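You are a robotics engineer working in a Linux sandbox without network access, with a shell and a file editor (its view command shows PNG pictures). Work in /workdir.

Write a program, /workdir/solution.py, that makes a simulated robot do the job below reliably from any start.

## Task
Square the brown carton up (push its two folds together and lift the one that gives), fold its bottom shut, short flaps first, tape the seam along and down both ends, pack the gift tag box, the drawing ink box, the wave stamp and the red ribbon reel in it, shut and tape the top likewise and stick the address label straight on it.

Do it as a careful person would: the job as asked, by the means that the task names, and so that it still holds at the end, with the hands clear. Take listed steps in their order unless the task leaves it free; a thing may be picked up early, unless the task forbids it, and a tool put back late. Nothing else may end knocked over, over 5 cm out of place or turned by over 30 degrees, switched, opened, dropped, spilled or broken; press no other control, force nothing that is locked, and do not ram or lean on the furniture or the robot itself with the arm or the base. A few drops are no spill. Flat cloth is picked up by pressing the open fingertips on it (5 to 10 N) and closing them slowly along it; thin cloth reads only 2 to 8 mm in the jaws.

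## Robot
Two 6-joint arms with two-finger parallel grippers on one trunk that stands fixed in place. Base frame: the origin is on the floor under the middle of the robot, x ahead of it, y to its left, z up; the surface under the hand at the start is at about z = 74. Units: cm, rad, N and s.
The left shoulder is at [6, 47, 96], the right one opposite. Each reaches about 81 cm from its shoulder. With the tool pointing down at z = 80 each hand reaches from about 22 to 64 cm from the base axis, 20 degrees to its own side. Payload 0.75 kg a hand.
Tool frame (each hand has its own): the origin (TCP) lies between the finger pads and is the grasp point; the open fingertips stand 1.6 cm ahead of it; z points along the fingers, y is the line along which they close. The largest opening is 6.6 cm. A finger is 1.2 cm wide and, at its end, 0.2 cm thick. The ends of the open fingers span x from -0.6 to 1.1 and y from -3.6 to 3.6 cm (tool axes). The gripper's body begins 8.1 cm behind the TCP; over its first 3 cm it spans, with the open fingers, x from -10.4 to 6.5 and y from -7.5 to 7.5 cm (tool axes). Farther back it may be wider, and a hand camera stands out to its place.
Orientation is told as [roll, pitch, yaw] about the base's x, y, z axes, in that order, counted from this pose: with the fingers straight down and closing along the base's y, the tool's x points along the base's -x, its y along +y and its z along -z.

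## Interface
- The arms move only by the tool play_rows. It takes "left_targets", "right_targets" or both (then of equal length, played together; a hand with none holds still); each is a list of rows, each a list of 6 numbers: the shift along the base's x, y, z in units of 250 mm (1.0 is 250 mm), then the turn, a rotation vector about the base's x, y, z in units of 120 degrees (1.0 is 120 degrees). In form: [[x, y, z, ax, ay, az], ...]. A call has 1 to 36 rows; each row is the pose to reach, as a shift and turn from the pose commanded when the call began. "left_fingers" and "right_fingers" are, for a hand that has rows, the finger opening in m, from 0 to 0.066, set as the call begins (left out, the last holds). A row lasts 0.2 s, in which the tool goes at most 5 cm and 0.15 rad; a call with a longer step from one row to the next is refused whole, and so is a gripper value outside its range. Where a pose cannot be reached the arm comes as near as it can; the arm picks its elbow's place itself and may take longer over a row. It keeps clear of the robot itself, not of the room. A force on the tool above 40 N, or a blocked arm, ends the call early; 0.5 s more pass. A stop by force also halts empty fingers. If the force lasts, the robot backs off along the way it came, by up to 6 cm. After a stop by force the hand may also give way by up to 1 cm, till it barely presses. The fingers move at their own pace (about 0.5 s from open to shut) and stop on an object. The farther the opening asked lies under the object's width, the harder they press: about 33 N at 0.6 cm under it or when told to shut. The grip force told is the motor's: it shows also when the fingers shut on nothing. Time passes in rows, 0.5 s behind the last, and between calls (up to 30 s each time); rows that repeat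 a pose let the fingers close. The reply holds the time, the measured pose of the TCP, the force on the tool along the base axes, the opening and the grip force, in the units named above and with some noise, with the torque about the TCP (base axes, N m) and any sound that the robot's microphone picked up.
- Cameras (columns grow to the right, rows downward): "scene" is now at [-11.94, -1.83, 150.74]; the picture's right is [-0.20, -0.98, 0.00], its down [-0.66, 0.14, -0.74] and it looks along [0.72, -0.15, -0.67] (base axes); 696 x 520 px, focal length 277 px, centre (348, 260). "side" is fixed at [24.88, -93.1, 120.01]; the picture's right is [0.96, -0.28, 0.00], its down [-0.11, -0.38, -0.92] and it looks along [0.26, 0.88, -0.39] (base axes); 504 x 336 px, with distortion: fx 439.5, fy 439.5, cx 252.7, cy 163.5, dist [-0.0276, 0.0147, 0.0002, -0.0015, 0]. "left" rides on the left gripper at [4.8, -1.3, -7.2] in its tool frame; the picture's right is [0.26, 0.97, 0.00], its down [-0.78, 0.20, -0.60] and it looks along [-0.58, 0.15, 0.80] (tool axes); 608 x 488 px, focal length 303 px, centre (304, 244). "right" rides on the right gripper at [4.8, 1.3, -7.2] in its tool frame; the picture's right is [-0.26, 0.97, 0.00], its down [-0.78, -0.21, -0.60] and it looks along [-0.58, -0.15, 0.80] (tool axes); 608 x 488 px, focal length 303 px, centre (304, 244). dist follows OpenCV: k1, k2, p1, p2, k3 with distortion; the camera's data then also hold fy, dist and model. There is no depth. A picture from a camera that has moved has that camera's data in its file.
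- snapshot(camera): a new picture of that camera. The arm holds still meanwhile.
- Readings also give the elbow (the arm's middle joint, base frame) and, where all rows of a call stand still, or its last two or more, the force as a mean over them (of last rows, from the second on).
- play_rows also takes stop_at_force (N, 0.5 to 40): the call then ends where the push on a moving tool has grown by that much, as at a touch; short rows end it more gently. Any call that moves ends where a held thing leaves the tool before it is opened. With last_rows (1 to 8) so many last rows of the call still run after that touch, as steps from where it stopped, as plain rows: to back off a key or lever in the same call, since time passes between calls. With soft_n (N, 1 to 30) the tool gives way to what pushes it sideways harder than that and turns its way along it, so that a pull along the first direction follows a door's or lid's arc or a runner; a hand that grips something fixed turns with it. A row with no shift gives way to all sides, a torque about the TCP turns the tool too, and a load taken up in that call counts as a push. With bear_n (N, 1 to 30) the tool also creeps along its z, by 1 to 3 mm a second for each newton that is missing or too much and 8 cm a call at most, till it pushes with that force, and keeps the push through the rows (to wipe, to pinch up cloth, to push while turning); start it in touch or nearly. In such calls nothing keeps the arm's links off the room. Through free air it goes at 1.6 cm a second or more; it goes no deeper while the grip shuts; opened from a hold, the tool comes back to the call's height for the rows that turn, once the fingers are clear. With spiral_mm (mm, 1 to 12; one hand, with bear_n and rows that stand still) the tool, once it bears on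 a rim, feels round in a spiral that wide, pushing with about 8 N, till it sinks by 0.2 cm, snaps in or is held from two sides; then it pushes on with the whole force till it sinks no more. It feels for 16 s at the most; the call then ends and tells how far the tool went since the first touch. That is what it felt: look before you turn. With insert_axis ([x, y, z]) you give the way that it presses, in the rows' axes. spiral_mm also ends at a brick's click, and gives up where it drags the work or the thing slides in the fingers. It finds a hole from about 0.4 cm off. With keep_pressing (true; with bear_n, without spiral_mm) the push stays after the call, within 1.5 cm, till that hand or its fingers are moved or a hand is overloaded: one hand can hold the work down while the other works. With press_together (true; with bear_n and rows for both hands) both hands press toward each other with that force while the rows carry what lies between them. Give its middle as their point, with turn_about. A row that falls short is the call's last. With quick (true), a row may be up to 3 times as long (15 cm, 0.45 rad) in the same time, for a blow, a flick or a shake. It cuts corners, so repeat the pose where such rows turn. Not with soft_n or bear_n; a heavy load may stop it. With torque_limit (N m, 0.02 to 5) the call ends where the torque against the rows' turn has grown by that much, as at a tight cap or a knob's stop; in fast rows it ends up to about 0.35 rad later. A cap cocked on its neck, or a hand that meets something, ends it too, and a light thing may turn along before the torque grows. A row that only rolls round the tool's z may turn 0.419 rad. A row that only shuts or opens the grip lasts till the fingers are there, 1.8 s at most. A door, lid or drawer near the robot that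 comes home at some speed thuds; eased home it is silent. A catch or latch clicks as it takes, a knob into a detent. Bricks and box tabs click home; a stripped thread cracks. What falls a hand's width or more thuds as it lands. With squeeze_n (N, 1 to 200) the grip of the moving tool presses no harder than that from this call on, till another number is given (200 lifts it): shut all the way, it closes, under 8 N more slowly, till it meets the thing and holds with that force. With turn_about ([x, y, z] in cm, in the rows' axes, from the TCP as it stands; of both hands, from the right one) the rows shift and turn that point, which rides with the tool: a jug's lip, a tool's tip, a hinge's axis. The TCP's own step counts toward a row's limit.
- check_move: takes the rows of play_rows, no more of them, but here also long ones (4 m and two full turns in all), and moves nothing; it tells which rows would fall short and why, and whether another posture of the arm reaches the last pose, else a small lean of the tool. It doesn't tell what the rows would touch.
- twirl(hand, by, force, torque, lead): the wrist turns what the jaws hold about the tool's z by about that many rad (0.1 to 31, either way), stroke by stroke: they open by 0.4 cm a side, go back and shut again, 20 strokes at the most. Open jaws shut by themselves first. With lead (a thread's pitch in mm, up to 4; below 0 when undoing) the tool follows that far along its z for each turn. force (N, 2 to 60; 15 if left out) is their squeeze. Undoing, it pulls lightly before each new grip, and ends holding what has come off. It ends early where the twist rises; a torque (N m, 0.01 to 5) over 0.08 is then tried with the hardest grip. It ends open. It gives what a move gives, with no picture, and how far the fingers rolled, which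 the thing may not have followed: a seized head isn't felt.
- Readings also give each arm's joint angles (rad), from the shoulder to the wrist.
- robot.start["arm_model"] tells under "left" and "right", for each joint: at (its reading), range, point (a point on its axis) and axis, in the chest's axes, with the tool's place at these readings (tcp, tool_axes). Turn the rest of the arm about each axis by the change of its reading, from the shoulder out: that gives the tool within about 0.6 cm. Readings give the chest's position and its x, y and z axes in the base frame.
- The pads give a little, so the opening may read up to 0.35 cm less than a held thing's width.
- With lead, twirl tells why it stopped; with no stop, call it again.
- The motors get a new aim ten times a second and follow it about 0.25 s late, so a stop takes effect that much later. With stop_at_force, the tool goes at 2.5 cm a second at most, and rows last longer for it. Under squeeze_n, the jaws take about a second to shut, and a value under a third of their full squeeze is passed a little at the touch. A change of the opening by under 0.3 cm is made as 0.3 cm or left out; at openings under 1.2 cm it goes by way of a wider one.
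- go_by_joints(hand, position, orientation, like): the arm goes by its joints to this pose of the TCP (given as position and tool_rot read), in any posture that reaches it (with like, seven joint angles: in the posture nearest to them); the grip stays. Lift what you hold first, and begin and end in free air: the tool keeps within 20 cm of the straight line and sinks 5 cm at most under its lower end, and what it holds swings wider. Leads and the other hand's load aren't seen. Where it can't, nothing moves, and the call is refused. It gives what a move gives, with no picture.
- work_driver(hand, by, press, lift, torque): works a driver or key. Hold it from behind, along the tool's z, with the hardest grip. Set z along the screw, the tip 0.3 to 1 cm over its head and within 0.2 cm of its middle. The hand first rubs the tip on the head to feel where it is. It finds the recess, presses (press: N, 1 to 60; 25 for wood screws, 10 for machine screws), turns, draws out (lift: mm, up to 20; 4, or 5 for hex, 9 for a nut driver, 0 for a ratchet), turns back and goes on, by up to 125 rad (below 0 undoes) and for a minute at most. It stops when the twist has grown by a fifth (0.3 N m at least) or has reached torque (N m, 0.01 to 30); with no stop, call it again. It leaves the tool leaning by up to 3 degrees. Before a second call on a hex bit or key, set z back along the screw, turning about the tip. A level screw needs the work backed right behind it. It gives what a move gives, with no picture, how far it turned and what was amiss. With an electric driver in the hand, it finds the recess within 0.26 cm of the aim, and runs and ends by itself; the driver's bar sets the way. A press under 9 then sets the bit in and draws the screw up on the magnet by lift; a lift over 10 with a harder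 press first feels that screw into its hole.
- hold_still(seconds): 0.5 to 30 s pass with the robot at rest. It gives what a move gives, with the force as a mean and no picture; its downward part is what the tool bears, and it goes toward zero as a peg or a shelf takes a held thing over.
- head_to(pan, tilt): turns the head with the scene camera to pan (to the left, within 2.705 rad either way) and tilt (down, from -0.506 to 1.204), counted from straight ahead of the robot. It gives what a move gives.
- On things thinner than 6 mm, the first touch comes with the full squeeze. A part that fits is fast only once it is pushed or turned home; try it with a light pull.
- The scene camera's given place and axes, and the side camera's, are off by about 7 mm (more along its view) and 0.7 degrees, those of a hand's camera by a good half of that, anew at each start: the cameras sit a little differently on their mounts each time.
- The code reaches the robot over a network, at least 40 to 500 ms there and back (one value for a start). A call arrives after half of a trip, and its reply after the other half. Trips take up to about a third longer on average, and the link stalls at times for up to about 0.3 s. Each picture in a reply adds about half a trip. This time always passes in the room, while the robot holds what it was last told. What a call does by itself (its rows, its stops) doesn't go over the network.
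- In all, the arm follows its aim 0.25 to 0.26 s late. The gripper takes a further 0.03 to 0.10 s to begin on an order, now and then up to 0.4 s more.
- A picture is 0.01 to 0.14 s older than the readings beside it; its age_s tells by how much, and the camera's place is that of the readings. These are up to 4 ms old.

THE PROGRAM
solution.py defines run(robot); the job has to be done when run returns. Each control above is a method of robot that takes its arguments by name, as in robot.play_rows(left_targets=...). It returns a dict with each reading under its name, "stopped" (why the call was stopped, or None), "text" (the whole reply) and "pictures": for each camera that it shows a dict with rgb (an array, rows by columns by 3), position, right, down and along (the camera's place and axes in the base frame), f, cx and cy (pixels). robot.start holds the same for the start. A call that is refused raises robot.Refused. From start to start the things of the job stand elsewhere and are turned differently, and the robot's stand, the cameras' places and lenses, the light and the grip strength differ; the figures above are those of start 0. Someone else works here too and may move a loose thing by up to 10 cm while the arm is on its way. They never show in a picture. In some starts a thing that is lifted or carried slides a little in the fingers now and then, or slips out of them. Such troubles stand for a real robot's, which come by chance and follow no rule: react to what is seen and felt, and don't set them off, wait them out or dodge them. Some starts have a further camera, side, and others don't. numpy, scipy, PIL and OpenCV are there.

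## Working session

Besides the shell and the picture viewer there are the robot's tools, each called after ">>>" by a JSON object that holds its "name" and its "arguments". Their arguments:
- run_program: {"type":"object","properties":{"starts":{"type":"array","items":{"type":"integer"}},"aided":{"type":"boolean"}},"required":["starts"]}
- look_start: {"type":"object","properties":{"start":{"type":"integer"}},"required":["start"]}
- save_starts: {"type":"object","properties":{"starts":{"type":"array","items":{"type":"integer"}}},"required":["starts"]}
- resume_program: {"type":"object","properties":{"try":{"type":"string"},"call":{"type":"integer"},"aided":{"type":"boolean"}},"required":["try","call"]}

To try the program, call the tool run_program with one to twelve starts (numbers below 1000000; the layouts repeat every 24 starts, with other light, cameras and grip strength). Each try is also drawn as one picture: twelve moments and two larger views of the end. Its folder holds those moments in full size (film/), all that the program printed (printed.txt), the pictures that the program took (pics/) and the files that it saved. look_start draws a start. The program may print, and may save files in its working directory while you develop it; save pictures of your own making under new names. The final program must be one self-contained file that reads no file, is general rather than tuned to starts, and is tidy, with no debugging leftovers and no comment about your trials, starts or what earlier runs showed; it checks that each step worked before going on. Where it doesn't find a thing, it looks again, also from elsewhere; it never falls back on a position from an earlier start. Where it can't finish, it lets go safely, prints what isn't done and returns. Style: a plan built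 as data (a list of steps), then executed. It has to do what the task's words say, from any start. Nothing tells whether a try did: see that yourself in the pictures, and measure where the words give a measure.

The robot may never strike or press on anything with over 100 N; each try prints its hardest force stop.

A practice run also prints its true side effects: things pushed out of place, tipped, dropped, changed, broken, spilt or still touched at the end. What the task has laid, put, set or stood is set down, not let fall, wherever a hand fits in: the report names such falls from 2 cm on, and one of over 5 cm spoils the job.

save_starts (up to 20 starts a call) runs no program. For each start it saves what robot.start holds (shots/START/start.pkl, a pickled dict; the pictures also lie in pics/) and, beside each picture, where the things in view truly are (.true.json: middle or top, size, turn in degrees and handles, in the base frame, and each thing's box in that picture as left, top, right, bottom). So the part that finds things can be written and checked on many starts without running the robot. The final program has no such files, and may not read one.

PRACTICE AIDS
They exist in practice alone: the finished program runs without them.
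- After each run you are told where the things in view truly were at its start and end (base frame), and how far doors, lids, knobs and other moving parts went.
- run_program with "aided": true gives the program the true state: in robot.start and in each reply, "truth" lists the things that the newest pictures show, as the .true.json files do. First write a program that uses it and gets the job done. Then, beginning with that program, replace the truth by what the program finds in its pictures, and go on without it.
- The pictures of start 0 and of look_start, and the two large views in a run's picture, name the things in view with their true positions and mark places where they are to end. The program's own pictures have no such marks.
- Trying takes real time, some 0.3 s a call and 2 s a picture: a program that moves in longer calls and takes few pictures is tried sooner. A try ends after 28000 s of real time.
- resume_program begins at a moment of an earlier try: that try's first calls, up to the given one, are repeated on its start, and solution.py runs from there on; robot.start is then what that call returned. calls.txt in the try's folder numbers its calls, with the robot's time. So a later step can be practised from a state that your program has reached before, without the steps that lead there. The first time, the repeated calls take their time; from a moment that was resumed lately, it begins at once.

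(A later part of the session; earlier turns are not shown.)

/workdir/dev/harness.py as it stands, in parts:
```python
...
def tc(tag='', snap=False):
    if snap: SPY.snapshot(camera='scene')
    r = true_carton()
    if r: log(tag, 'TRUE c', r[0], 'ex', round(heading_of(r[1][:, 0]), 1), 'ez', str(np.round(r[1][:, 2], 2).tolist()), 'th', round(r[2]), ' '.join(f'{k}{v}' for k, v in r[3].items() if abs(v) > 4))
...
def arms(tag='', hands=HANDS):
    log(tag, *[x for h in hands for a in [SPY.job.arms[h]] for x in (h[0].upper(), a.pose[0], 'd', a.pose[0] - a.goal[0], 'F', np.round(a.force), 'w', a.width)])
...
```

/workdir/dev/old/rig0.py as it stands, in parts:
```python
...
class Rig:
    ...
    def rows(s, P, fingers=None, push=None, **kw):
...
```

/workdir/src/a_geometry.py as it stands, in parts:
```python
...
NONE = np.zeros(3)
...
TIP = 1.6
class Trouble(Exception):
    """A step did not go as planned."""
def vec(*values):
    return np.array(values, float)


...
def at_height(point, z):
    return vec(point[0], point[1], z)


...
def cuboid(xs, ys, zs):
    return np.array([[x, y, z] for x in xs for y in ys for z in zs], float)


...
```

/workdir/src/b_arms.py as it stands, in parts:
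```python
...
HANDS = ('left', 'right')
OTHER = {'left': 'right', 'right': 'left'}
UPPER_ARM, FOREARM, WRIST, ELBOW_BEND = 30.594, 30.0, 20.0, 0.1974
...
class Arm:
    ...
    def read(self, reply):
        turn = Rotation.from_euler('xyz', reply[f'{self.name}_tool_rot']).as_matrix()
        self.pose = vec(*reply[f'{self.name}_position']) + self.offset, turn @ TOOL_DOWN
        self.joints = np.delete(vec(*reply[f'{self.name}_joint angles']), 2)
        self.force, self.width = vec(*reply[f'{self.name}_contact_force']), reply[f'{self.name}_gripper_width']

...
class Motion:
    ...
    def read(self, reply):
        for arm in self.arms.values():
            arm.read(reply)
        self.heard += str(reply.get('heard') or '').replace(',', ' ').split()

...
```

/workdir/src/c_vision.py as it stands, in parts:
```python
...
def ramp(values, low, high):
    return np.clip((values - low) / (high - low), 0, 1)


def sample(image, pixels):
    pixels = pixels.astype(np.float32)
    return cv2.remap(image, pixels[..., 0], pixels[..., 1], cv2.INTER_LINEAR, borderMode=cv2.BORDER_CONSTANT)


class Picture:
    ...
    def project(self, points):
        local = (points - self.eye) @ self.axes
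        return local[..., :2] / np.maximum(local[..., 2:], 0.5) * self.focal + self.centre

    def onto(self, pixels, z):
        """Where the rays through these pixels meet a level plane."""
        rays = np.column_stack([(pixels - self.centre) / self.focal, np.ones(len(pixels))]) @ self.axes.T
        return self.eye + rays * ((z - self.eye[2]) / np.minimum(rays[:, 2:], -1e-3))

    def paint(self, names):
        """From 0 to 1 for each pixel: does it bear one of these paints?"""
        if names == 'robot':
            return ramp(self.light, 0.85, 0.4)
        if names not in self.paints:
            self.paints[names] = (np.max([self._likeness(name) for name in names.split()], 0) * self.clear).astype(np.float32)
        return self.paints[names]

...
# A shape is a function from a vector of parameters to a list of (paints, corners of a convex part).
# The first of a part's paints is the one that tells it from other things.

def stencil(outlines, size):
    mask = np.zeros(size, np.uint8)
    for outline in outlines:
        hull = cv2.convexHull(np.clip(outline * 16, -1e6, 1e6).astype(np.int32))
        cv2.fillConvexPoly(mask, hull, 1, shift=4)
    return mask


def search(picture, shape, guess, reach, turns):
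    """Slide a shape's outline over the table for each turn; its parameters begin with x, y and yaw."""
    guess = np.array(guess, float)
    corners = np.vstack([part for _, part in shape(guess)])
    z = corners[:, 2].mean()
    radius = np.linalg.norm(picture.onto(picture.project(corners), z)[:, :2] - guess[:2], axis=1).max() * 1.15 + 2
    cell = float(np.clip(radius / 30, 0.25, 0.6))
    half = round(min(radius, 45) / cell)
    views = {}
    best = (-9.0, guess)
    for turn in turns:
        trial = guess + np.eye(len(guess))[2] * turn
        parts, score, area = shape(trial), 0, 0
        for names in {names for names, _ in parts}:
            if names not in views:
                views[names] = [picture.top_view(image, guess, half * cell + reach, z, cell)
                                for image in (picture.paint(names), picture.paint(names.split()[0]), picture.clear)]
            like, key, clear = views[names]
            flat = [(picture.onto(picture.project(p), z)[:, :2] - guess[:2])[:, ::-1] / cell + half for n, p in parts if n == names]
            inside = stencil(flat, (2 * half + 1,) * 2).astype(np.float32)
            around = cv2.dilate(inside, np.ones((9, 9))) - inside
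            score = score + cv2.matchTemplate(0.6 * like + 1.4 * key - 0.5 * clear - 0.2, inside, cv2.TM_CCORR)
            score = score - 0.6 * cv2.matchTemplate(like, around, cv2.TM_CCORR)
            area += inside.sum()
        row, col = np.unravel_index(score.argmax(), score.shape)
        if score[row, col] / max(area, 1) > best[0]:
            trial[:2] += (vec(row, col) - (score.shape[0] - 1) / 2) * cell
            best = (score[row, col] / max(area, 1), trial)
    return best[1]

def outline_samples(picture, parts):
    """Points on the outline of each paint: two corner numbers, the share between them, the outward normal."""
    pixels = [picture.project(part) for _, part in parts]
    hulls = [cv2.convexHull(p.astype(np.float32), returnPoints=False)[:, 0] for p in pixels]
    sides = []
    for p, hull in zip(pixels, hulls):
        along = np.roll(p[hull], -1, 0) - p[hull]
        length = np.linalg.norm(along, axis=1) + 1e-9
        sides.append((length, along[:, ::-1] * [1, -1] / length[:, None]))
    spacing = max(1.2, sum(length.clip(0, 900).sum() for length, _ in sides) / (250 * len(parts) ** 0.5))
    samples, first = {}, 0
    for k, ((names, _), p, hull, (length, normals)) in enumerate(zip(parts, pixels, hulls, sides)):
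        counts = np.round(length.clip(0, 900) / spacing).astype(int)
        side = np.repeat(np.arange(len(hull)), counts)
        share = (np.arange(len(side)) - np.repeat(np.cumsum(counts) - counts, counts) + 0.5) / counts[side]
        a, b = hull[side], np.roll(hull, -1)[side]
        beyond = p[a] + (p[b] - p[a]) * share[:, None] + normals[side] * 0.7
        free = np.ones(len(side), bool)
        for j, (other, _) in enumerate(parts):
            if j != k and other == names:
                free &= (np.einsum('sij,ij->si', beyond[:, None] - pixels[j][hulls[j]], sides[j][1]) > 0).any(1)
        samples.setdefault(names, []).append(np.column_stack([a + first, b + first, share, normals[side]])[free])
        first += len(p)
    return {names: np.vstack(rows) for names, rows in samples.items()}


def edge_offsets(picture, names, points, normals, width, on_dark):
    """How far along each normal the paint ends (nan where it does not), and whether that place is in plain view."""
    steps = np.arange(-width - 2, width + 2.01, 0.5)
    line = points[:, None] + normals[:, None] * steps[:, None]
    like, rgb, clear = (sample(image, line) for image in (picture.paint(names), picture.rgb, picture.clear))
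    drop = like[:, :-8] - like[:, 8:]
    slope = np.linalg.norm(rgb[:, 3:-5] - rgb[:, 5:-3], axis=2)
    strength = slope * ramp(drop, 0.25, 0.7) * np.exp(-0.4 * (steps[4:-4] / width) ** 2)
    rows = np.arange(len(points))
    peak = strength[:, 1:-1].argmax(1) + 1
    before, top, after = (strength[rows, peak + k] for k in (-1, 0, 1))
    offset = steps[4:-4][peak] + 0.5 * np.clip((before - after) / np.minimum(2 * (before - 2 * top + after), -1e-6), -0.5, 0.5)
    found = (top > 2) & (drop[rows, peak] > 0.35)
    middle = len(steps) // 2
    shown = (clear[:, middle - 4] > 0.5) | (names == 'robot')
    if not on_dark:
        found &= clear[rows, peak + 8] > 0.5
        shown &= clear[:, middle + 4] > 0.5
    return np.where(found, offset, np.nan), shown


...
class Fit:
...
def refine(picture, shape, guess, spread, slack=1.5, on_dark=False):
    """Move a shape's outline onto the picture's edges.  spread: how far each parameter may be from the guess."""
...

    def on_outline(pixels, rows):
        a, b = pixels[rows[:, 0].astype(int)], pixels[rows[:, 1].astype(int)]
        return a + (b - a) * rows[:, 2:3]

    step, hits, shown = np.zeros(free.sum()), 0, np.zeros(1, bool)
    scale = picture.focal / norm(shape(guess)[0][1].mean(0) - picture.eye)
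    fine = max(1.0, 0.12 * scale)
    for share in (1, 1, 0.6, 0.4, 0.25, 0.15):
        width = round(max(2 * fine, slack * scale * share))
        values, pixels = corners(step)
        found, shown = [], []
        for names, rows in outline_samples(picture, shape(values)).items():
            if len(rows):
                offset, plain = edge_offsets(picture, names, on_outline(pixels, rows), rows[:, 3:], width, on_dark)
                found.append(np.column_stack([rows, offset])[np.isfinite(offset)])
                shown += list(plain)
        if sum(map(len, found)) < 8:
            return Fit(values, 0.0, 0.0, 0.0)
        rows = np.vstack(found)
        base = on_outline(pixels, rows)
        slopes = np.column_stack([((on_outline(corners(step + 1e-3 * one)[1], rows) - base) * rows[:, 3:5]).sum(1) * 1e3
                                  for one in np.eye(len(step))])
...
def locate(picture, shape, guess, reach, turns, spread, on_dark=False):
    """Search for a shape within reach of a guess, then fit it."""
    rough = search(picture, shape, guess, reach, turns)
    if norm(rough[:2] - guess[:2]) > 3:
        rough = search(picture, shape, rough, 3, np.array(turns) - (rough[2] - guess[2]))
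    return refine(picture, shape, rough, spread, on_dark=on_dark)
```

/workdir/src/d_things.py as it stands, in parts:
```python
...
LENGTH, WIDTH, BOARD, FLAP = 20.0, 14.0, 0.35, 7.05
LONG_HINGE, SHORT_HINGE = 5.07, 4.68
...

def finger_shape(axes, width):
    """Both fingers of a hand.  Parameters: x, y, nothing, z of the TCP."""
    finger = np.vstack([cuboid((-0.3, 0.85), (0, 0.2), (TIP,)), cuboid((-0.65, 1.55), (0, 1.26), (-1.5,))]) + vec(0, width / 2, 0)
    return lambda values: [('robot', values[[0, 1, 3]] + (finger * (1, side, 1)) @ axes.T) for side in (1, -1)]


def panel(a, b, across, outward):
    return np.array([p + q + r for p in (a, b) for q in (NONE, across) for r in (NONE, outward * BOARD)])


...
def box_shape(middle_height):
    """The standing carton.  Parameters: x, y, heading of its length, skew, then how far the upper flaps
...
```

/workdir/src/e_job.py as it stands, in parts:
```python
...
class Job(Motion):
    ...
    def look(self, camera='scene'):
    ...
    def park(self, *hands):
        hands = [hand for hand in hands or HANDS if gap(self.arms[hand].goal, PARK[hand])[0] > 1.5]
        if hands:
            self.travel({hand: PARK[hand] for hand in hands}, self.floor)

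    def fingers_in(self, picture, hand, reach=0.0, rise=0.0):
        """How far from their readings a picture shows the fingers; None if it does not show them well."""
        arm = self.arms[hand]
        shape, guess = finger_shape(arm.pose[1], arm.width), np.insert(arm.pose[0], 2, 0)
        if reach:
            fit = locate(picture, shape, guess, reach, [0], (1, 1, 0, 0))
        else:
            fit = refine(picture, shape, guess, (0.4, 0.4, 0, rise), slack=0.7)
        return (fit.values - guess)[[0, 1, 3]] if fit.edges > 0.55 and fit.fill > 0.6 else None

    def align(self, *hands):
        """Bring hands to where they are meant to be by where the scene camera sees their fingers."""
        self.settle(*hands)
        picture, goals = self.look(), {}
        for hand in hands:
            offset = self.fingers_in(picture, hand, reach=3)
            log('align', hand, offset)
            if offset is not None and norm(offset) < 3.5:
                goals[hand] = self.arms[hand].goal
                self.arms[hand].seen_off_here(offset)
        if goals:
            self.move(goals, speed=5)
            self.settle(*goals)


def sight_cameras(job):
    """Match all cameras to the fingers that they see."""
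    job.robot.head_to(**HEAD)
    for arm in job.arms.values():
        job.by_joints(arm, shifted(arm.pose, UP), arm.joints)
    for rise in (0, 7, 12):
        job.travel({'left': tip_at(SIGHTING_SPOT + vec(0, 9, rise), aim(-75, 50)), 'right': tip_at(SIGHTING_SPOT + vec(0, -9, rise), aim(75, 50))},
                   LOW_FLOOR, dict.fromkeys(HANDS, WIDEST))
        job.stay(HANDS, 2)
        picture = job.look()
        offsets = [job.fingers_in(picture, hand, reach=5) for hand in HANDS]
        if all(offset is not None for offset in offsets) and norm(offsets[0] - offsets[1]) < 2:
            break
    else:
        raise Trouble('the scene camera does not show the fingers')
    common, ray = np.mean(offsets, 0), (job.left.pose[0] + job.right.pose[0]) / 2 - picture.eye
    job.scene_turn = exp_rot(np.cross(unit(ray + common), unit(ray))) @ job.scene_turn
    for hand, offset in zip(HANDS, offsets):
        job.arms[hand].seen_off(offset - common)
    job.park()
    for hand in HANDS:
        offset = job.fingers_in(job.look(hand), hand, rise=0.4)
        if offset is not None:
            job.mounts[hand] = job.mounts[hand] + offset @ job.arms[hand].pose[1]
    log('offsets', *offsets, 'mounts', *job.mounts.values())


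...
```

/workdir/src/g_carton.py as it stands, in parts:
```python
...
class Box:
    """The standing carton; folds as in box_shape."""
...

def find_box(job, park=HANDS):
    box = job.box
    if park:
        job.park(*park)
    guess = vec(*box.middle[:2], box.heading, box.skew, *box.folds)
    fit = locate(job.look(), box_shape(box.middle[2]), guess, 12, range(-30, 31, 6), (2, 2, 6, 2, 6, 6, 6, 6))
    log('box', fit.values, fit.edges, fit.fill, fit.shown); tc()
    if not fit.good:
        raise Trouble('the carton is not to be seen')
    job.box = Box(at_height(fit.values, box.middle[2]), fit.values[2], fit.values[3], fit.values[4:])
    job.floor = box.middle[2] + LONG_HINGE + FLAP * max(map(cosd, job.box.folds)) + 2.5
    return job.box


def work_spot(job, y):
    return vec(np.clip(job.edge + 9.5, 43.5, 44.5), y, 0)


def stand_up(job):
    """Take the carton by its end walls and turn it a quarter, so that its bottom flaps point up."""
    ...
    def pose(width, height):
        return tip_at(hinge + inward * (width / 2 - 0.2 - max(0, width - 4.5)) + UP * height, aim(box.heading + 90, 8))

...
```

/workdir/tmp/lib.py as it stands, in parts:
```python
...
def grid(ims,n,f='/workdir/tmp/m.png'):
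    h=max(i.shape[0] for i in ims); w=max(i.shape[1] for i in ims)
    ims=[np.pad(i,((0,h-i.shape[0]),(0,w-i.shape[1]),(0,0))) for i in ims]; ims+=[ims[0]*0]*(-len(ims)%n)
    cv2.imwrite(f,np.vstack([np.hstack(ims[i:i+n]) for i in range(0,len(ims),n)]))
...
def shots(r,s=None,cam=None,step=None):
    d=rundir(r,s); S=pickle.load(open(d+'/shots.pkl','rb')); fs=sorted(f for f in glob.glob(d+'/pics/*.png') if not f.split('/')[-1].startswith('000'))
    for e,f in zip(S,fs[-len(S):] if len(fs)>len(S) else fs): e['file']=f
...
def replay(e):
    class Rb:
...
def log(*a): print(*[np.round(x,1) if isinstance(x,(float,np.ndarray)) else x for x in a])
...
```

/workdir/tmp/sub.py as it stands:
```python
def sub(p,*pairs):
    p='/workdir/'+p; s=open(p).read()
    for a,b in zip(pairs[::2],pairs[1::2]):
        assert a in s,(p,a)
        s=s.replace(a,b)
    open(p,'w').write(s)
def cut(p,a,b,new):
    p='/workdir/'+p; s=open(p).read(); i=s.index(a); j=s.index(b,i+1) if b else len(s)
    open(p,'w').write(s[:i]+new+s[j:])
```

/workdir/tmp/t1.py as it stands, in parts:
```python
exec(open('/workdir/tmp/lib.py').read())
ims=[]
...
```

View /workdir/tmp/m.png

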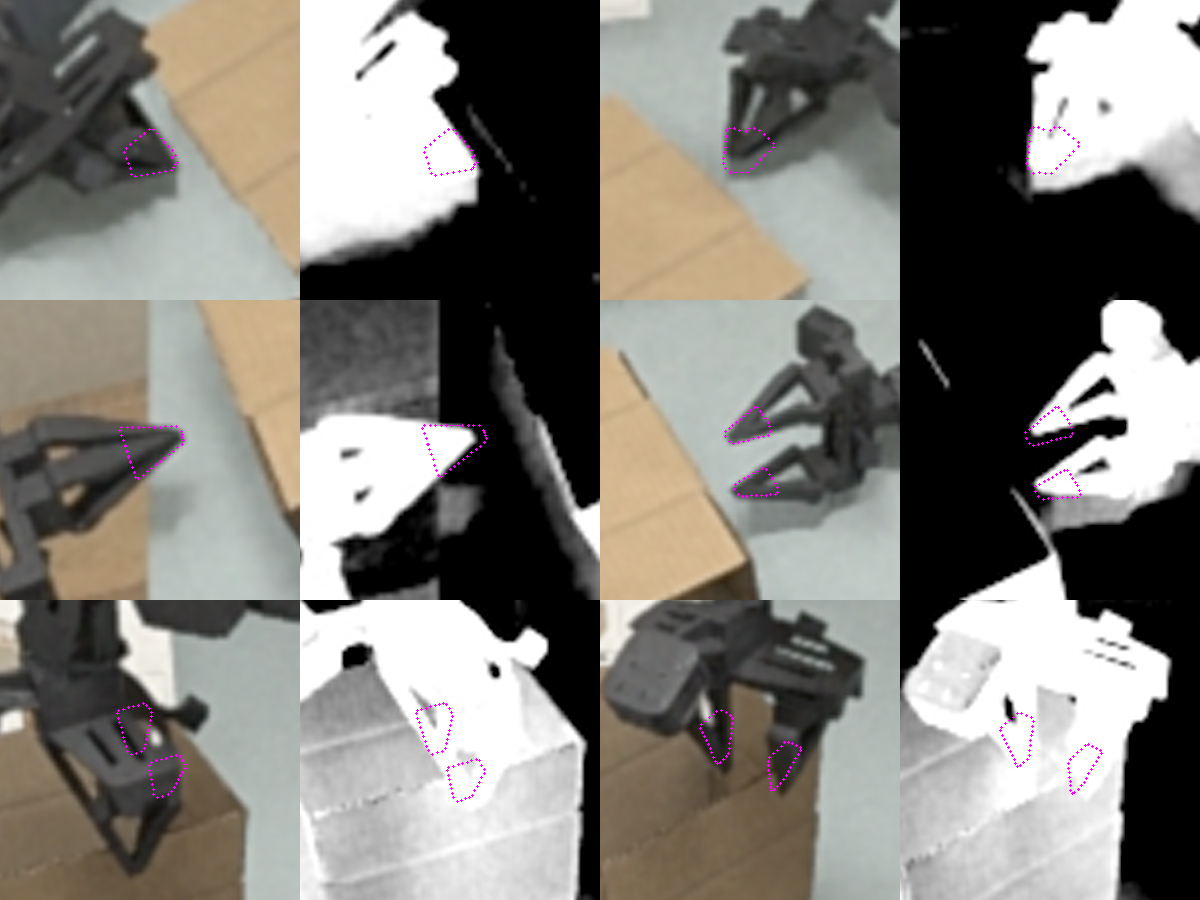

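```bash
cd /workdir; cat > tmp/e.py <<'E'
exec(open('tmp/sub.py').read())
sub('src/c_vision.py',
"""        if names == 'robot':
            return ramp(self.light, 0.85, 0.4)
""","""        if names == 'robot':
            return ramp(self.light, 0.72, 0.4) * ramp(self.hue[..., 0] - self.hue[..., 1], 0.36, 0.2)
""",
"""# The first of a part's paints is the one that tells it from other things.""",
"""# The first of a part's paints is the one that tells it from other things.  A part without paints only hides others.""",
"""    corners = np.vstack([part for _, part in shape(guess)])
""","""    corners = np.vstack([part for names, part in shape(guess) if names])
""",
"""        for names in {names for names, _ in parts}:
            if names not in views:""","""        flat = [(names, (picture.onto(picture.project(part), z)[:, :2] - guess[:2])[:, ::-1] / cell + half) for names, part in parts]
        hidden = stencil([outline for names, outline in flat if not names], (2 * half + 1,) * 2)
        for names in {names for names, _ in parts if names}:
            if names not in views:""",
"""            flat = [(picture.onto(picture.project(p), z)[:, :2] - guess[:2])[:, ::-1] / cell + half for n, p in parts if n == names]
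            inside = stencil(flat, (2 * half + 1,) * 2).astype(np.float32)
            around = cv2.dilate(inside, np.ones((9, 9))) - inside
""","""            inside = stencil([outline for n, outline in flat if n == names], hidden.shape).astype(np.float32)
            around = (cv2.dilate(inside, np.ones((9, 9))) - inside) * (1 - hidden)
""",
"""        free = np.ones(len(side), bool)
        for j, (other, _) in enumerate(parts):
            if j != k and other == names:""","""        free = np.full(len(side), bool(names))
        for j, (other, _) in enumerate(parts):
            if j != k and other in (names, ''):""",
"""    for names in {names for names, _ in parts}:
        inside =""","""    for names in {names for names, _ in parts if names}:
        inside =""")
cut('src/d_things.py','def finger_shape','def panel','''FINGER = np.vstack([cuboid((-0.3, 0.85), (0, 0.2), (TIP,)), cuboid((-0.95, 2.05), (0, 1.95), (-3.6,))])
FINGER_ROOT = np.vstack([cuboid((-1.2, 2.3), (-0.3, 2.2), (-3.4,)), cuboid((-2.2, 3), (-0.5, 3.5), (-7,))])
HAND_BODY = [cuboid((-2.6, 2.6), (-8, 8), (-6.5, -10)), cuboid((0, 7.2), (-3.5, 3.5), (-5.5, -10.5)),
             cuboid((-10.4, 3), (-3, 3), (-9.5, -WRIST))]


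def finger_shape(axes, width):
    """Both fingers of a hand.  Parameters: x, y, nothing, z of the TCP."""
    parts = [(names, (part + vec(0, width / 2, 0)) * (1, side, 1)) for names, part in (('robot', FINGER), ('', FINGER_ROOT)) for side in (1, -1)]
    parts += [('', part) for part in HAND_BODY]
    return lambda values: [(names, values[[0, 1, 3]] + part @ axes.T) for names, part in parts]


''')
cut('src/g_carton.py','def find_box','def work_spot','''def find_box(job, park=HANDS):
    box = job.box
    if park:
        job.park(*park)
    picture, shape = job.look(), box_shape(box.middle[2])
    guess = vec(*box.middle[:2], box.heading, 0, *box.folds)
    guesses = [search(picture, shape, guess, 12, turns) for turns in ([0], range(-30, 31, 6))]
    guesses += [guesses[0] + np.eye(8)[2] * turn for turn in (-8, 8)]
    fits = [refine(picture, shape, start, (2, 2, 8, 8, 10, 10, 10, 10), slack=2) for start in guesses]
    fit = refine(picture, shape, max(fits, key=lambda fit: fit.edges * fit.fill).values, (1, 1, 5, 5, 8, 8, 8, 8), slack=1)
    log('box', fit.values, fit.edges, fit.fill, fit.shown); tc()
    if not fit.good:
        raise Trouble('the carton is not to be seen')
    job.box = Box(at_height(fit.values, box.middle[2]), fit.values[2], fit.values[3], fit.values[4:])
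    job.floor = box.middle[2] + LONG_HINGE + FLAP * max(map(cosd, job.box.folds)) + 2.5
    return job.box


''')
E
python3 tmp/e.py
cat > tmp/a.py <<'E'
exec(open('tmp/lib.py').read())
ims=[]
for r,s,ts in ((69,16,(698,715,663,506)),(67,1,None),(67,10,None),(67,16,None)):
  for k,e in enumerate(shots(r,s,'scene')):
    if (round(e['t']) not in ts) if ts else k>0: continue
    job,pic=replay(e)
    for hand in HANDS:
        arm=job.arms[hand]
        if arm.pose[0][2]>101.5 and hand=='left': continue
        shape, guess = finger_shape(arm.pose[1], arm.width), np.insert(arm.pose[0], 2, 0)
        fit = locate(pic, shape, guess, 3, [0], (1, 1, 0, 0))
        print(round(e['t']),hand,fit.values-guess,round(fit.edges,2),round(fit.fill,2))
        P=shape(fit.values); 
        px=np.vstack([pic.project(p) for n,p in P if n]); m=px.mean(0); lo=m-40; sc=300/80
        M=np.float32([[sc,0,-lo[0]*sc],[0,sc,-lo[1]*sc]]); o=cv2.warpAffine(np.ascontiguousarray(pic.rgb[...,::-1]),M,(300,300),flags=cv2.INTER_CUBIC); o=(255*(o.clip(0,255)/255)**.7).astype(np.uint8)
        px=np.vstack([pic.project(p) for n,p in P]); rows=outline_samples(pic,P)['robot']
        for p in px[rows[:,0].astype(int)]*(1-rows[:,2:3])+px[rows[:,1].astype(int)]*rows[:,2:3]: cv2.circle(o,tuple(((p-lo)*sc).round().astype(int).tolist()),1,(255,0,255),-1)
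        ims.append(o)
grid(ims,4)
E
python3 tmp/a.py
```

```text
506 left [-0.48 -0.03  0.    0.  ] 0.93 0.97
506 right [-1.11  0.34  0.    0.  ] 0.89 0.9
663 left [0.1  0.68 0.   0.  ] 0.66 0.94
663 right [ 0.98 -0.43  0.    0.  ] 0.79 0.76
698 right [ 3.67 -3.07  0.    0.  ] 1.0 0.94
715 right [ 5.86 -2.17  0.    0.  ] 0.67 0.9
9 left [0.92 4.54 0.   0.  ] 0.53 0.95
9 right [ 2.28 -0.93  0.    0.  ] 0.83 0.65
10 left [1.68 3.92 0.   0.  ] 1.0 0.97
10 right [ 3.03 -3.9   0.    0.  ] 0.81 0.95
8 left [5.05 5.29 0.   0.  ] 1.0 0.96
8 right [ 2.37 -5.97  0.    0.  ] 0.12 0.86
```

View /workdir/tmp/m.png

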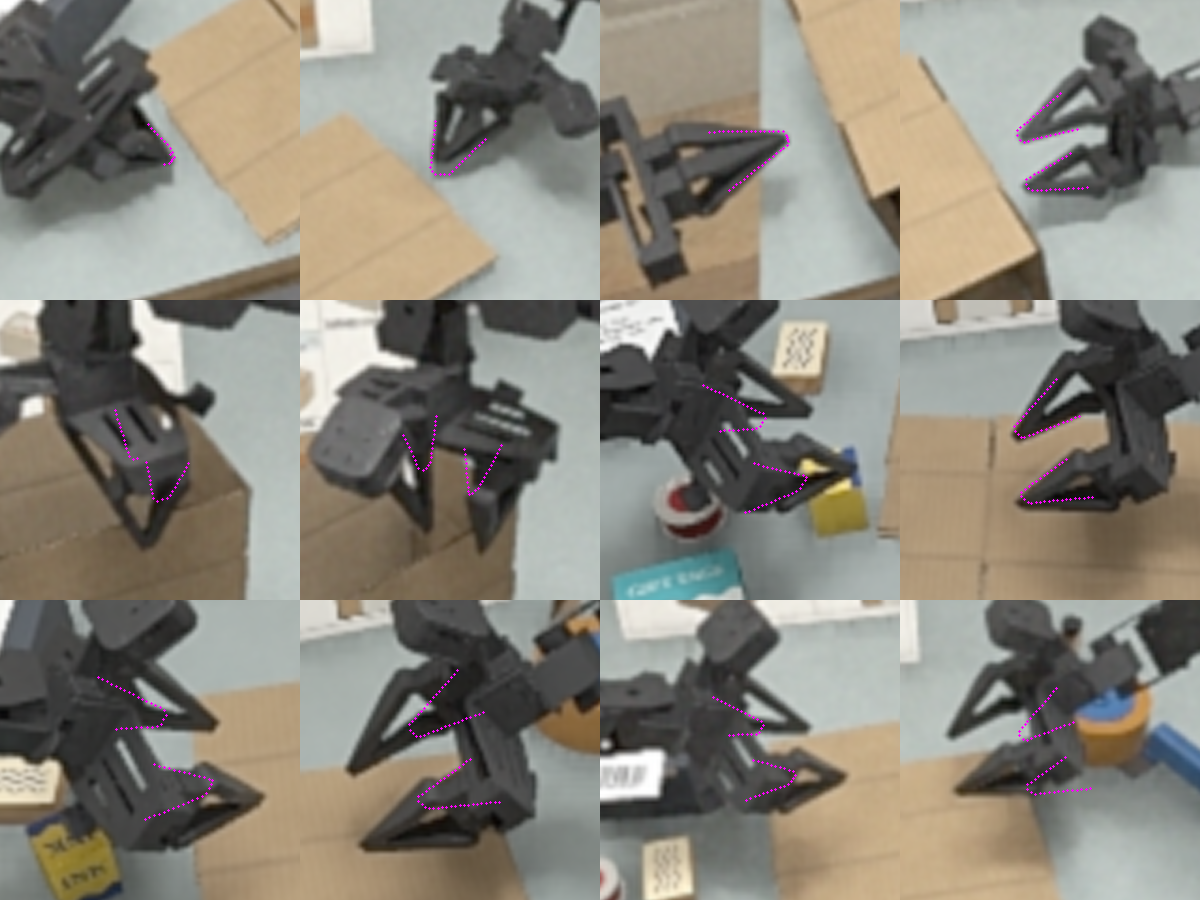

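```bash
cd /workdir; cat > tmp/e.py <<'E'
exec(open('tmp/sub.py').read())
sub('src/c_vision.py',
"""    corners = np.vstack([part for names, part in shape(guess) if names])
""","""    corners = np.vstack([part for _, part in shape(guess)])
""",
"""        flat = [(names, (picture.onto(picture.project(part), z)[:, :2] - guess[:2])[:, ::-1] / cell + half) for names, part in parts]
        hidden = stencil([outline for names, outline in flat if not names], (2 * half + 1,) * 2)
        for names in {names for names, _ in parts if names}:
            if names not in views:""","""        for names in {names for names, _ in parts}:
            if names not in views:""",
"""            inside = stencil([outline for n, outline in flat if n == names], hidden.shape).astype(np.float32)
            around = (cv2.dilate(inside, np.ones((9, 9))) - inside) * (1 - hidden)
""","""            flat = [(picture.onto(picture.project(p), z)[:, :2] - guess[:2])[:, ::-1] / cell + half for n, p in parts if n == names]
            inside = stencil(flat, (2 * half + 1,) * 2).astype(np.float32)
            around = cv2.dilate(inside, np.ones((9, 9))) - inside
""",
"""    def on_outline(pixels, rows):
        a, b = pixels[rows[:, 0].astype(int)], pixels[rows[:, 1].astype(int)]
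        return a + (b - a) * rows[:, 2:3]

""","",
"""def edge_offsets(""","""def on_outline(pixels, rows):
    a, b = pixels[rows[:, 0].astype(int)], pixels[rows[:, 1].astype(int)]
    return a + (b - a) * rows[:, 2:3]


def best_shift(picture, parts, names, reach):
    \"\"\"The level shift at which the parts' outline parts a paint from the rest best, and the contrast there.\"\"\"
    corners = np.vstack([part for _, part in parts])
    rows = outline_samples(picture, parts)[names]
    if len(rows) < 12:
        return NONE, 0.0
    steps = np.arange(-reach, reach + 0.01, 0.15)
    shifts = np.array([(x, y, 0) for x in steps for y in steps])
    points = on_outline(picture.project(corners), rows) + (picture.project(corners[0] + shifts) - picture.project(corners[0]))[:, None]
    inside, outside, farther = (sample(picture.paint(names), points + rows[:, 3:] * by).mean(1) for by in (-1.2, 1.5, 4))
    contrast = inside - 0.6 * outside - 0.4 * farther
    best = (contrast - 0.1 * (shifts ** 2).sum(1) / reach ** 2).argmax()
    return shifts[best], float(contrast[best])


def edge_offsets(""")
cut('src/e_job.py','    def fingers_in','    def align','''    def fingers_in(self, picture, hand, reach=0.0):
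        """How far from their readings a picture shows the fingers; None if it does not show them well."""
        arm = self.arms[hand]
        shape, start = finger_shape(arm.pose[1], arm.width), arm.pose[0]
        if reach:
            shift, contrast = best_shift(picture, shape(start), 'robot', reach)
            if contrast < 0.4:
                return None
            start = start + shift
        fit = refine(picture, shape, start, (0.4, 0.4, 0 if reach else 0.4), slack=0.6)
        log('   fingers', hand, fit.values - arm.pose[0], round(contrast * 100) if reach else '', round(fit.edges * 100), round(fit.fill * 100))
        return fit.values - arm.pose[0] if fit.edges > 0.5 and fit.fill > 0.5 else None

''')
sub('src/e_job.py','hand, rise=0.4)','hand)')
sub('src/d_things.py','Parameters: x, y, nothing, z of the TCP.','Parameters: the TCP.','values[[0, 1, 3]] + part','values + part',
"cuboid((-2.6, 2.6), (-8, 8), (-6.5, -10)), cuboid((0, 7.2), (-3.5, 3.5), (-5.5, -10.5))","cuboid((-2.4, 2.4), (-8, 8), (-7, -10)), cuboid((3, 7), (-3.2, 3.2), (-6.5, -10.5))")
E
python3 tmp/e.py
cat > tmp/fv.py <<'E'
def fview(pic,arm,off,text='',size=240):
    P=finger_shape(arm.pose[1],arm.width)(arm.pose[0]+off)
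    px=np.vstack([pic.project(p) for n,p in P if n]); m=px.mean(0); r=max(40,np.ptp(px,axis=0).max()*.6); lo=m-r; sc=size/2/r
    M=np.float32([[sc,0,-lo[0]*sc],[0,sc,-lo[1]*sc]]); o=cv2.warpAffine(np.ascontiguousarray(pic.rgb[...,::-1]),M,(size,size),flags=cv2.INTER_CUBIC); o=(255*(o.clip(0,255)/255)**.7).astype(np.uint8)
    px=np.vstack([pic.project(p) for n,p in P]); rows=outline_samples(pic,P)['robot']
    for p in on_outline(px,rows): cv2.circle(o,tuple(((p-lo)*sc).round().astype(int).tolist()),0,(255,0,255),-1)
    cv2.putText(o,text,(2,11),0,.4,(0,255,255),1)
    return o
E
cat > tmp/a.py <<'E'
exec(open('tmp/lib.py').read()); exec(open('tmp/fv.py').read())
ims=[]
for r,s,ts in ((69,16,(698,715,663,506)),(67,1,None),(67,10,None),(67,16,None)):
  for k,e in enumerate(shots(r,s)):
    if (round(e['t']) not in ts) if ts else k>(2 if s==1 else 0): continue
    job,pic=replay(e)
    for hand in HANDS:
        arm=job.arms[hand]
        if e['camera']=='scene' and arm.pose[0][2]>101.5 and hand=='left' or e['camera']==OTHER[hand]: continue
        off=job.fingers_in(pic,hand,3*(e['camera']=='scene'))
        ims.append(fview(pic,arm,NONE if off is None else off,f"{round(e['t'])} {hand} {off is not None}"))
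grid(ims,5)
E
python3 tmp/a.py; grep -h offsets runs/067*/log.txt
```

```text
   fingers left [-0.9 -0.2  0. ] 75 93 94
   fingers right [-1.6  0.3  0. ] 64 85 93
   fingers left [0.1 0.7 0. ] 95 66 94
   fingers right [ 0.9 -0.4  0. ] 80 80 77
   fingers right [-0.2 -0.7  0. ] 59 66 69
   fingers right [ 0.  -0.5  0. ] 40 49 66
   fingers left [1.1 0.9 0. ] 68 80 64
   fingers right [ 2.3 -1.   0. ] 62 88 66
   fingers left [0. 0. 0.]  0 0
   fingers right [0. 0. 0.]  0 0
   fingers left [0.4 0.9 0. ] 41 62 64
   fingers right [1.3 0.9 0. ] 52 68 61
13 offsets [0.9 0.8 0.] [1.9 -0.4 0.] mounts [0. -0. 0.] [0.2 -0. -0.3]
14 offsets [0.2 0.6 0.] [0.6 1.5 0.] mounts [0.4 -0.2 -0.3] [0.2 -0. -0.5]
13 offsets [3.7 1.1 0.] [4.2 0.4 0.] mounts [-0.1 -0.1 0.3] [-0.4 -0.2 0.4]
```

View /workdir/tmp/m.png

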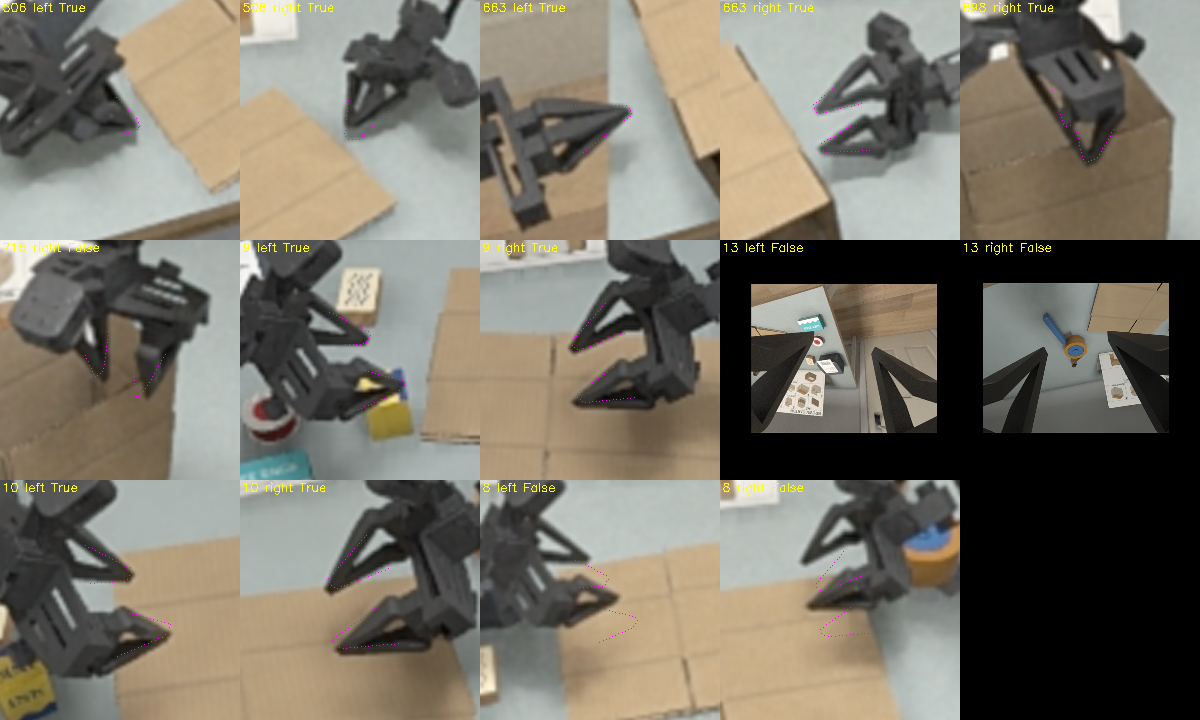

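```bash
cd /workdir; ls runs/*/shots.pkl | tr '\n' ' '; cat > tmp/a.py <<'E'
exec(open('tmp/lib.py').read()); exec(open('tmp/fv.py').read())
def log(*a): pass
data=[]
for d in sorted(glob.glob('runs/06[4-9]*/shots.pkl')):
  r=int(d[5:8]); s=int(d.split('start')[1].split('/')[0]); seen=set()
  for e in shots(r,s,'scene'):
    try: job,pic=replay(e)
    except Exception as x: continue
    for hand in HANDS:
        arm=job.arms[hand]
        key=(s,hand,*np.round(arm.pose[0]/3))
        if key in seen or arm.load is not None or arm.pose[0][2]<77: continue
        seen.add(key)
        shape=finger_shape(arm.pose[1], arm.width)
        sh,c=best_shift(pic,shape(arm.pose[0]),'robot',5)
        if c>0.42: data.append([pic,arm,sh])
print(len(data))
def fin(p): return np.vstack([cuboid((p[0],p[1]),(p[6],p[2]),(TIP,)),cuboid((p[3],p[4]),(p[7],p[5]),(-3.6,))])
p=vec(-.3,.85,.2,-.95,2.05,1.95,0,0)
for it in range(4):
    obs=[]
    for D in data:
        pic,arm,sh=D; FINGER=fin(p)
        P=finger_shape(arm.pose[1],arm.width)(arm.pose[0]+sh); rows=outline_samples(pic,P)['robot']
        pts=on_outline(pic.project(np.vstack([q for _,q in P])),rows)
        off,_=edge_offsets(pic,'robot',pts,rows[:,3:],2,False); k=np.isfinite(off)
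        obs.append((rows[k],pts[k]+rows[k,3:]*off[k,None]))
    def res(x):
        global FINGER
        FINGER=fin(x[:8]); o=[(x[:8]-vec(-.3,.85,.2,-.95,2.05,1.95,0,0))*1.0]
        for i,((pic,arm,sh),(rows,tg)) in enumerate(zip(data,obs)):
            P=finger_shape(arm.pose[1],arm.width)(arm.pose[0]+vec(*x[8+2*i:10+2*i],0))
            o.append(((on_outline(pic.project(np.vstack([q for _,q in P])),rows)-tg)*rows[:,3:]).sum(1))
        return np.concatenate(o)
    r=least_squares(res,np.concatenate([p]+[D[2][:2] for D in data]),loss='cauchy',f_scale=.5,max_nfev=8)
    p=r.x[:8]
    for i,D in enumerate(data): D[2]=vec(*r.x[8+2*i:10+2*i],0)
    print(p,np.median(abs(r.fun)),len(r.fun))
FINGER=fin(p)
grid([fview(pic,arm,sh,size=200) for pic,arm,sh in data[::max(1,len(data)//18)][:18]],6)
E
python3 tmp/a.py
```

```text
runs/009_start11/shots.pkl runs/009_start9/shots.pkl runs/064_start0/shots.pkl runs/064_start6/shots.pkl runs/065_start1/shots.pkl runs/065_start10/shots.pkl runs/065_start16/shots.pkl runs/066_start1/shots.pkl runs/066_start10/shots.pkl runs/066_start16/shots.pkl runs/067_start1/shots.pkl runs/067_start10/shots.pkl runs/067_start16/shots.pkl runs/069_start16/shots.pkl 33
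[-0.13  0.98  0.24 -1.48  1.98  2.41 -0.15  0.34] 0.2253467303037726 1030
[-0.01  0.94  0.23 -1.87  2.11  2.43 -0.21  0.77] 0.20227979957815614 1134
[-0.18  0.75  0.21 -2.2   1.97  2.37 -0.19  0.91] 0.20281002381450053 1148
[-0.17  0.75  0.18 -2.18  2.    2.37 -0.19  0.95] 0.20942591229833396 1133
```

View /workdir/tmp/m.png

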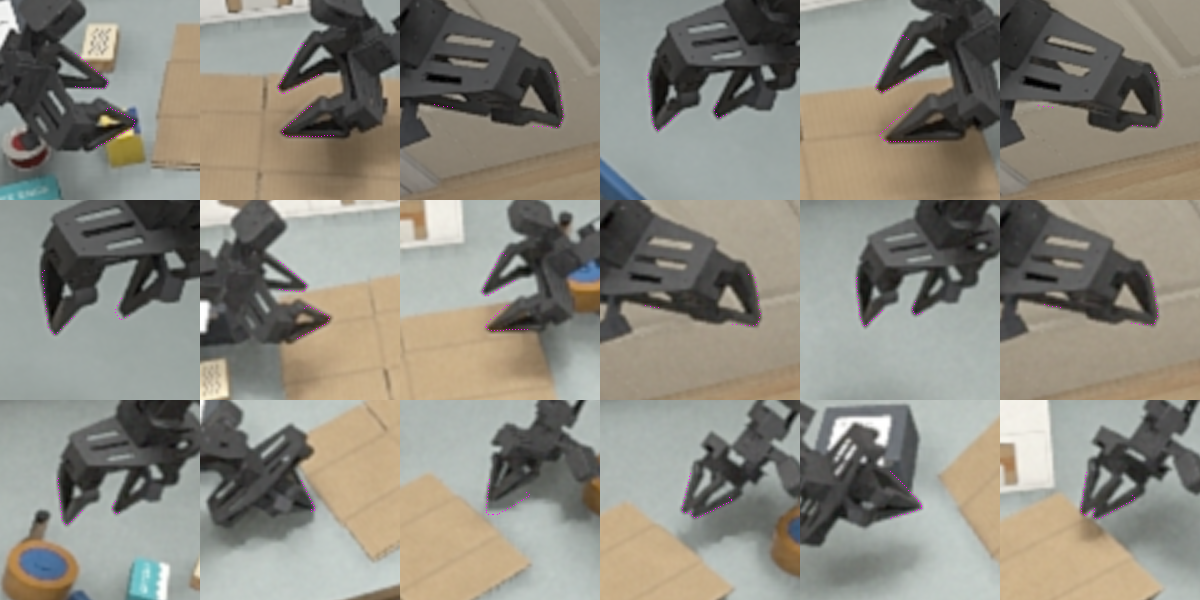

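```bash
cd /workdir; python3 - <<'E'
s=open('tmp/a.py').read()
s=s.replace("def fin(p): return np.vstack([cuboid((p[0],p[1]),(p[6],p[2]),(TIP,)),cuboid((p[3],p[4]),(p[7],p[5]),(-3.6,))])","def fin(p): return np.vstack([cuboid((-.3,.85),(0,.2),(TIP,)),np.column_stack([p.reshape(4,2),[-3.6]*4])])")
s=s.replace("vec(-.3,.85,.2,-.95,2.05,1.95,0,0)","vec(-.95,0,2.05,0,-2,2.3,2,2.3)")
open('tmp/a.py','w').write(s)
E
python3 tmp/a.py
```

```text
33
[-1.35 -0.    1.82  0.42 -2.34  2.23  1.67  2.8 ] 0.2314343426726034 1118
[-3.17  2.23  1.87  0.65 -2.38  2.19  1.88  2.59] 0.22977775229719727 1140
[-2.7   1.98  1.89  0.68 -2.11  2.26  1.74  2.81] 0.21626286140113823 1117
[-2.64  1.91  1.81  0.63 -2.94  2.08  1.76  2.84] 0.215884848859639 1111
```

```bash
cd /workdir; cat > tmp/e.py <<'E'
exec(open('tmp/sub.py').read())
cut('src/d_things.py','FINGER = ','def panel','''FINGER_END = cuboid((-0.3, 0.85), (0, 0.2), (TIP,))
FINGERTIP = [('robot', np.vstack([FINGER_END, cuboid((-0.65, 1.55), (0, 1.26), (-1.5,))]))]
FINGER = [('robot', np.vstack([FINGER_END, cuboid((-2.1, 1.95), (0.85, 2.4), (-3.6,))])),
          ('', np.vstack([cuboid((-2.4, 2.3), (0.3, 2.7), (-3.4,)), cuboid((-2.6, 3), (-0.5, 3.5), (-7,))]))]
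HAND_BODY = [cuboid((-2.4, 2.4), (-8, 8), (-7, -10)), cuboid((3, 7), (-3.2, 3.2), (-6.5, -10.5)),
             cuboid((-10.4, 3), (-3, 3), (-9.5, -WRIST))]


def hand_shape(axes, width, from_afar):
    """The fingers as the scene camera or the hand's own camera sees them.  Parameters: the TCP."""
    parts = [(names, (part + vec(0, width / 2, 0)) * (1, side, 1)) for names, part in (FINGER if from_afar else FINGERTIP) for side in (1, -1)]
    parts += [('', part) for part in HAND_BODY if from_afar]
    return lambda values: [(names, values + part @ axes.T) for names, part in parts]


''')
sub('src/e_job.py','finger_shape(arm.pose[1], arm.width)','hand_shape(arm.pose[1], arm.width, reach > 0)','contrast < 0.4','contrast < 0.35','fit.edges > 0.5 and fit.fill > 0.5','fit.edges > 0.45 and fit.fill > 0.45')
sub('tmp/fv.py','finger_shape(arm.pose[1],arm.width)','hand_shape(arm.pose[1],arm.width,pic.eye[2]>130)')
E
python3 tmp/e.py
cat > tmp/a.py <<'E'
exec(open('tmp/lib.py').read()); exec(open('tmp/fv.py').read())
ims=[]
for r,s,ts in ((69,16,(698,715,663,506)),(67,1,None),(67,10,None),(67,16,None)):
  for k,e in enumerate(shots(r,s)):
    if (round(e['t']) not in ts) if ts else k>2: continue
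    job,pic=replay(e)
    for hand in HANDS:
        arm=job.arms[hand]
        if e['camera']=='scene' and arm.pose[0][2]>101.5 and hand=='left' or e['camera']==OTHER[hand]: continue
        off=job.fingers_in(pic,hand,5*(e['camera']=='scene'))
E
python3 tmp/a.py; grep -n "ink" runs/067_start16/log.txt | head -20; grep -n "descend" runs/067_start16/trace.txt | sed -n 1,60p | cut -c1-170
```

```text
   fingers left [-0.9  0.   0. ] 76 93 95
   fingers right [-1.7  0.3  0. ] 76 83 90
   fingers left [-0.   0.9  0. ] 95 100 84
   fingers right [ 0.5 -0.5  0. ] 87 100 78
   fingers right [ 0.1 -0.8  0. ] 60 59 64
   fingers right [ 0.2 -0.6  0. ] 53 51 73
   fingers left [1.1 1.4 0. ] 73 81 69
   fingers right [ 2.1 -1.1  0. ] 83 78 68
   fingers left [-0. -0. -0.]  86 90
   fingers right [-0.3 -0.   0.2]  79 87
   fingers left [0.4 1.5 0. ] 64 73 75
   fingers right [1.3 0.  0. ] 67 79 69
   fingers left [-0.5  0.1  0.1]  93 93
   fingers right [-0.3 -0.   0.4]  100 96
   fingers left [4.4 1.9 0. ] 69 67 60
   fingers right [ 4.5 -0.2  0. ] 70 71 60
   fingers left [-0.  -0.1 -0.1]  99 91
   fingers right [ 0.5 -0.2 -0.3]  100 97
31:208 drawing ink box left 20 20 moved [3.3 -0.1] -11 z -0.3
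32:213 drawing ink box left 10 20 moved [2.6 0.] 0 z -0.4
34:240 drawing ink box right 29 20 moved [0.5 1.7] -1 z -0.2
35:245 drawing ink box right 28 20 moved [0.1 1.5] 0 z -0.4
36:252 drawing ink box right 28 20 moved [0.3 0.2] 0 z -0.3
37:256 drawing ink box right 28 20 moved [0. -0.] 0 z -0.4
38:262 drawing ink box right 28 20 moved [0.3 0.2] 0 z -0.3
39:265 drawing ink box right 28 20 moved [-0. 0.] 0 z -0.4
40:273 drawing ink box right 28 20 moved [0.3 0.2] 0 z -0.3
41:277 drawing ink box right 28 20 moved [-0. -0.] 0 z -0.4
42:283 drawing ink box right 28 20 moved [0.3 0.2] 0 z -0.3
43:285 drawing ink box right 28 20 moved [0. 0.] 0 z -0.4grep: runs/067_start16/trace.txt: No such file or directory
```

```bash
cd /workdir; cat > tmp/a.py <<'E'
exec(open('tmp/lib.py').read())
ims=[]
for r,s in ((67,1),(67,10),(67,16)):
    e=shots(r,s)[0]; job,pic=replay(e)
    raw=cv2.imread(e['file'])
    for hand in HANDS:
        arm=job.arms[hand]
        off=job.fingers_in(pic,hand,5)
        P=hand_shape(arm.pose[1],arm.width,True)(arm.pose[0]+off)
        px=np.vstack([pic.project(p) for n,p in P if n]); m=px.mean(0); r_=24; lo=m-r_; sc=400/2/r_
        M=np.float32([[sc,0,-lo[0]*sc],[0,sc,-lo[1]*sc]]); o=cv2.warpAffine(raw,M,(400,400),flags=cv2.INTER_CUBIC); o=(255*(o.clip(0,255)/255)**.7).astype(np.uint8)
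        px=np.vstack([pic.project(p) for n,p in P]); rows=outline_samples(pic,P)['robot']
        for p in on_outline(px,rows): cv2.circle(o,tuple(((p-lo)*sc).round().astype(int).tolist()),1,(255,0,255),-1)
        ims.append(o)
grid([ims[i] for i in (0,2,4,1,3,5)],3)
E
python3 tmp/a.py
```

```text
   fingers left [1.1 1.4 0. ] 73 81 69
   fingers right [ 2.1 -1.1  0. ] 83 78 68
   fingers left [0.4 1.5 0. ] 64 73 75
   fingers right [1.3 0.  0. ] 67 79 69
   fingers left [4.4 1.9 0. ] 69 67 60
   fingers right [ 4.5 -0.2  0. ] 70 71 60
```

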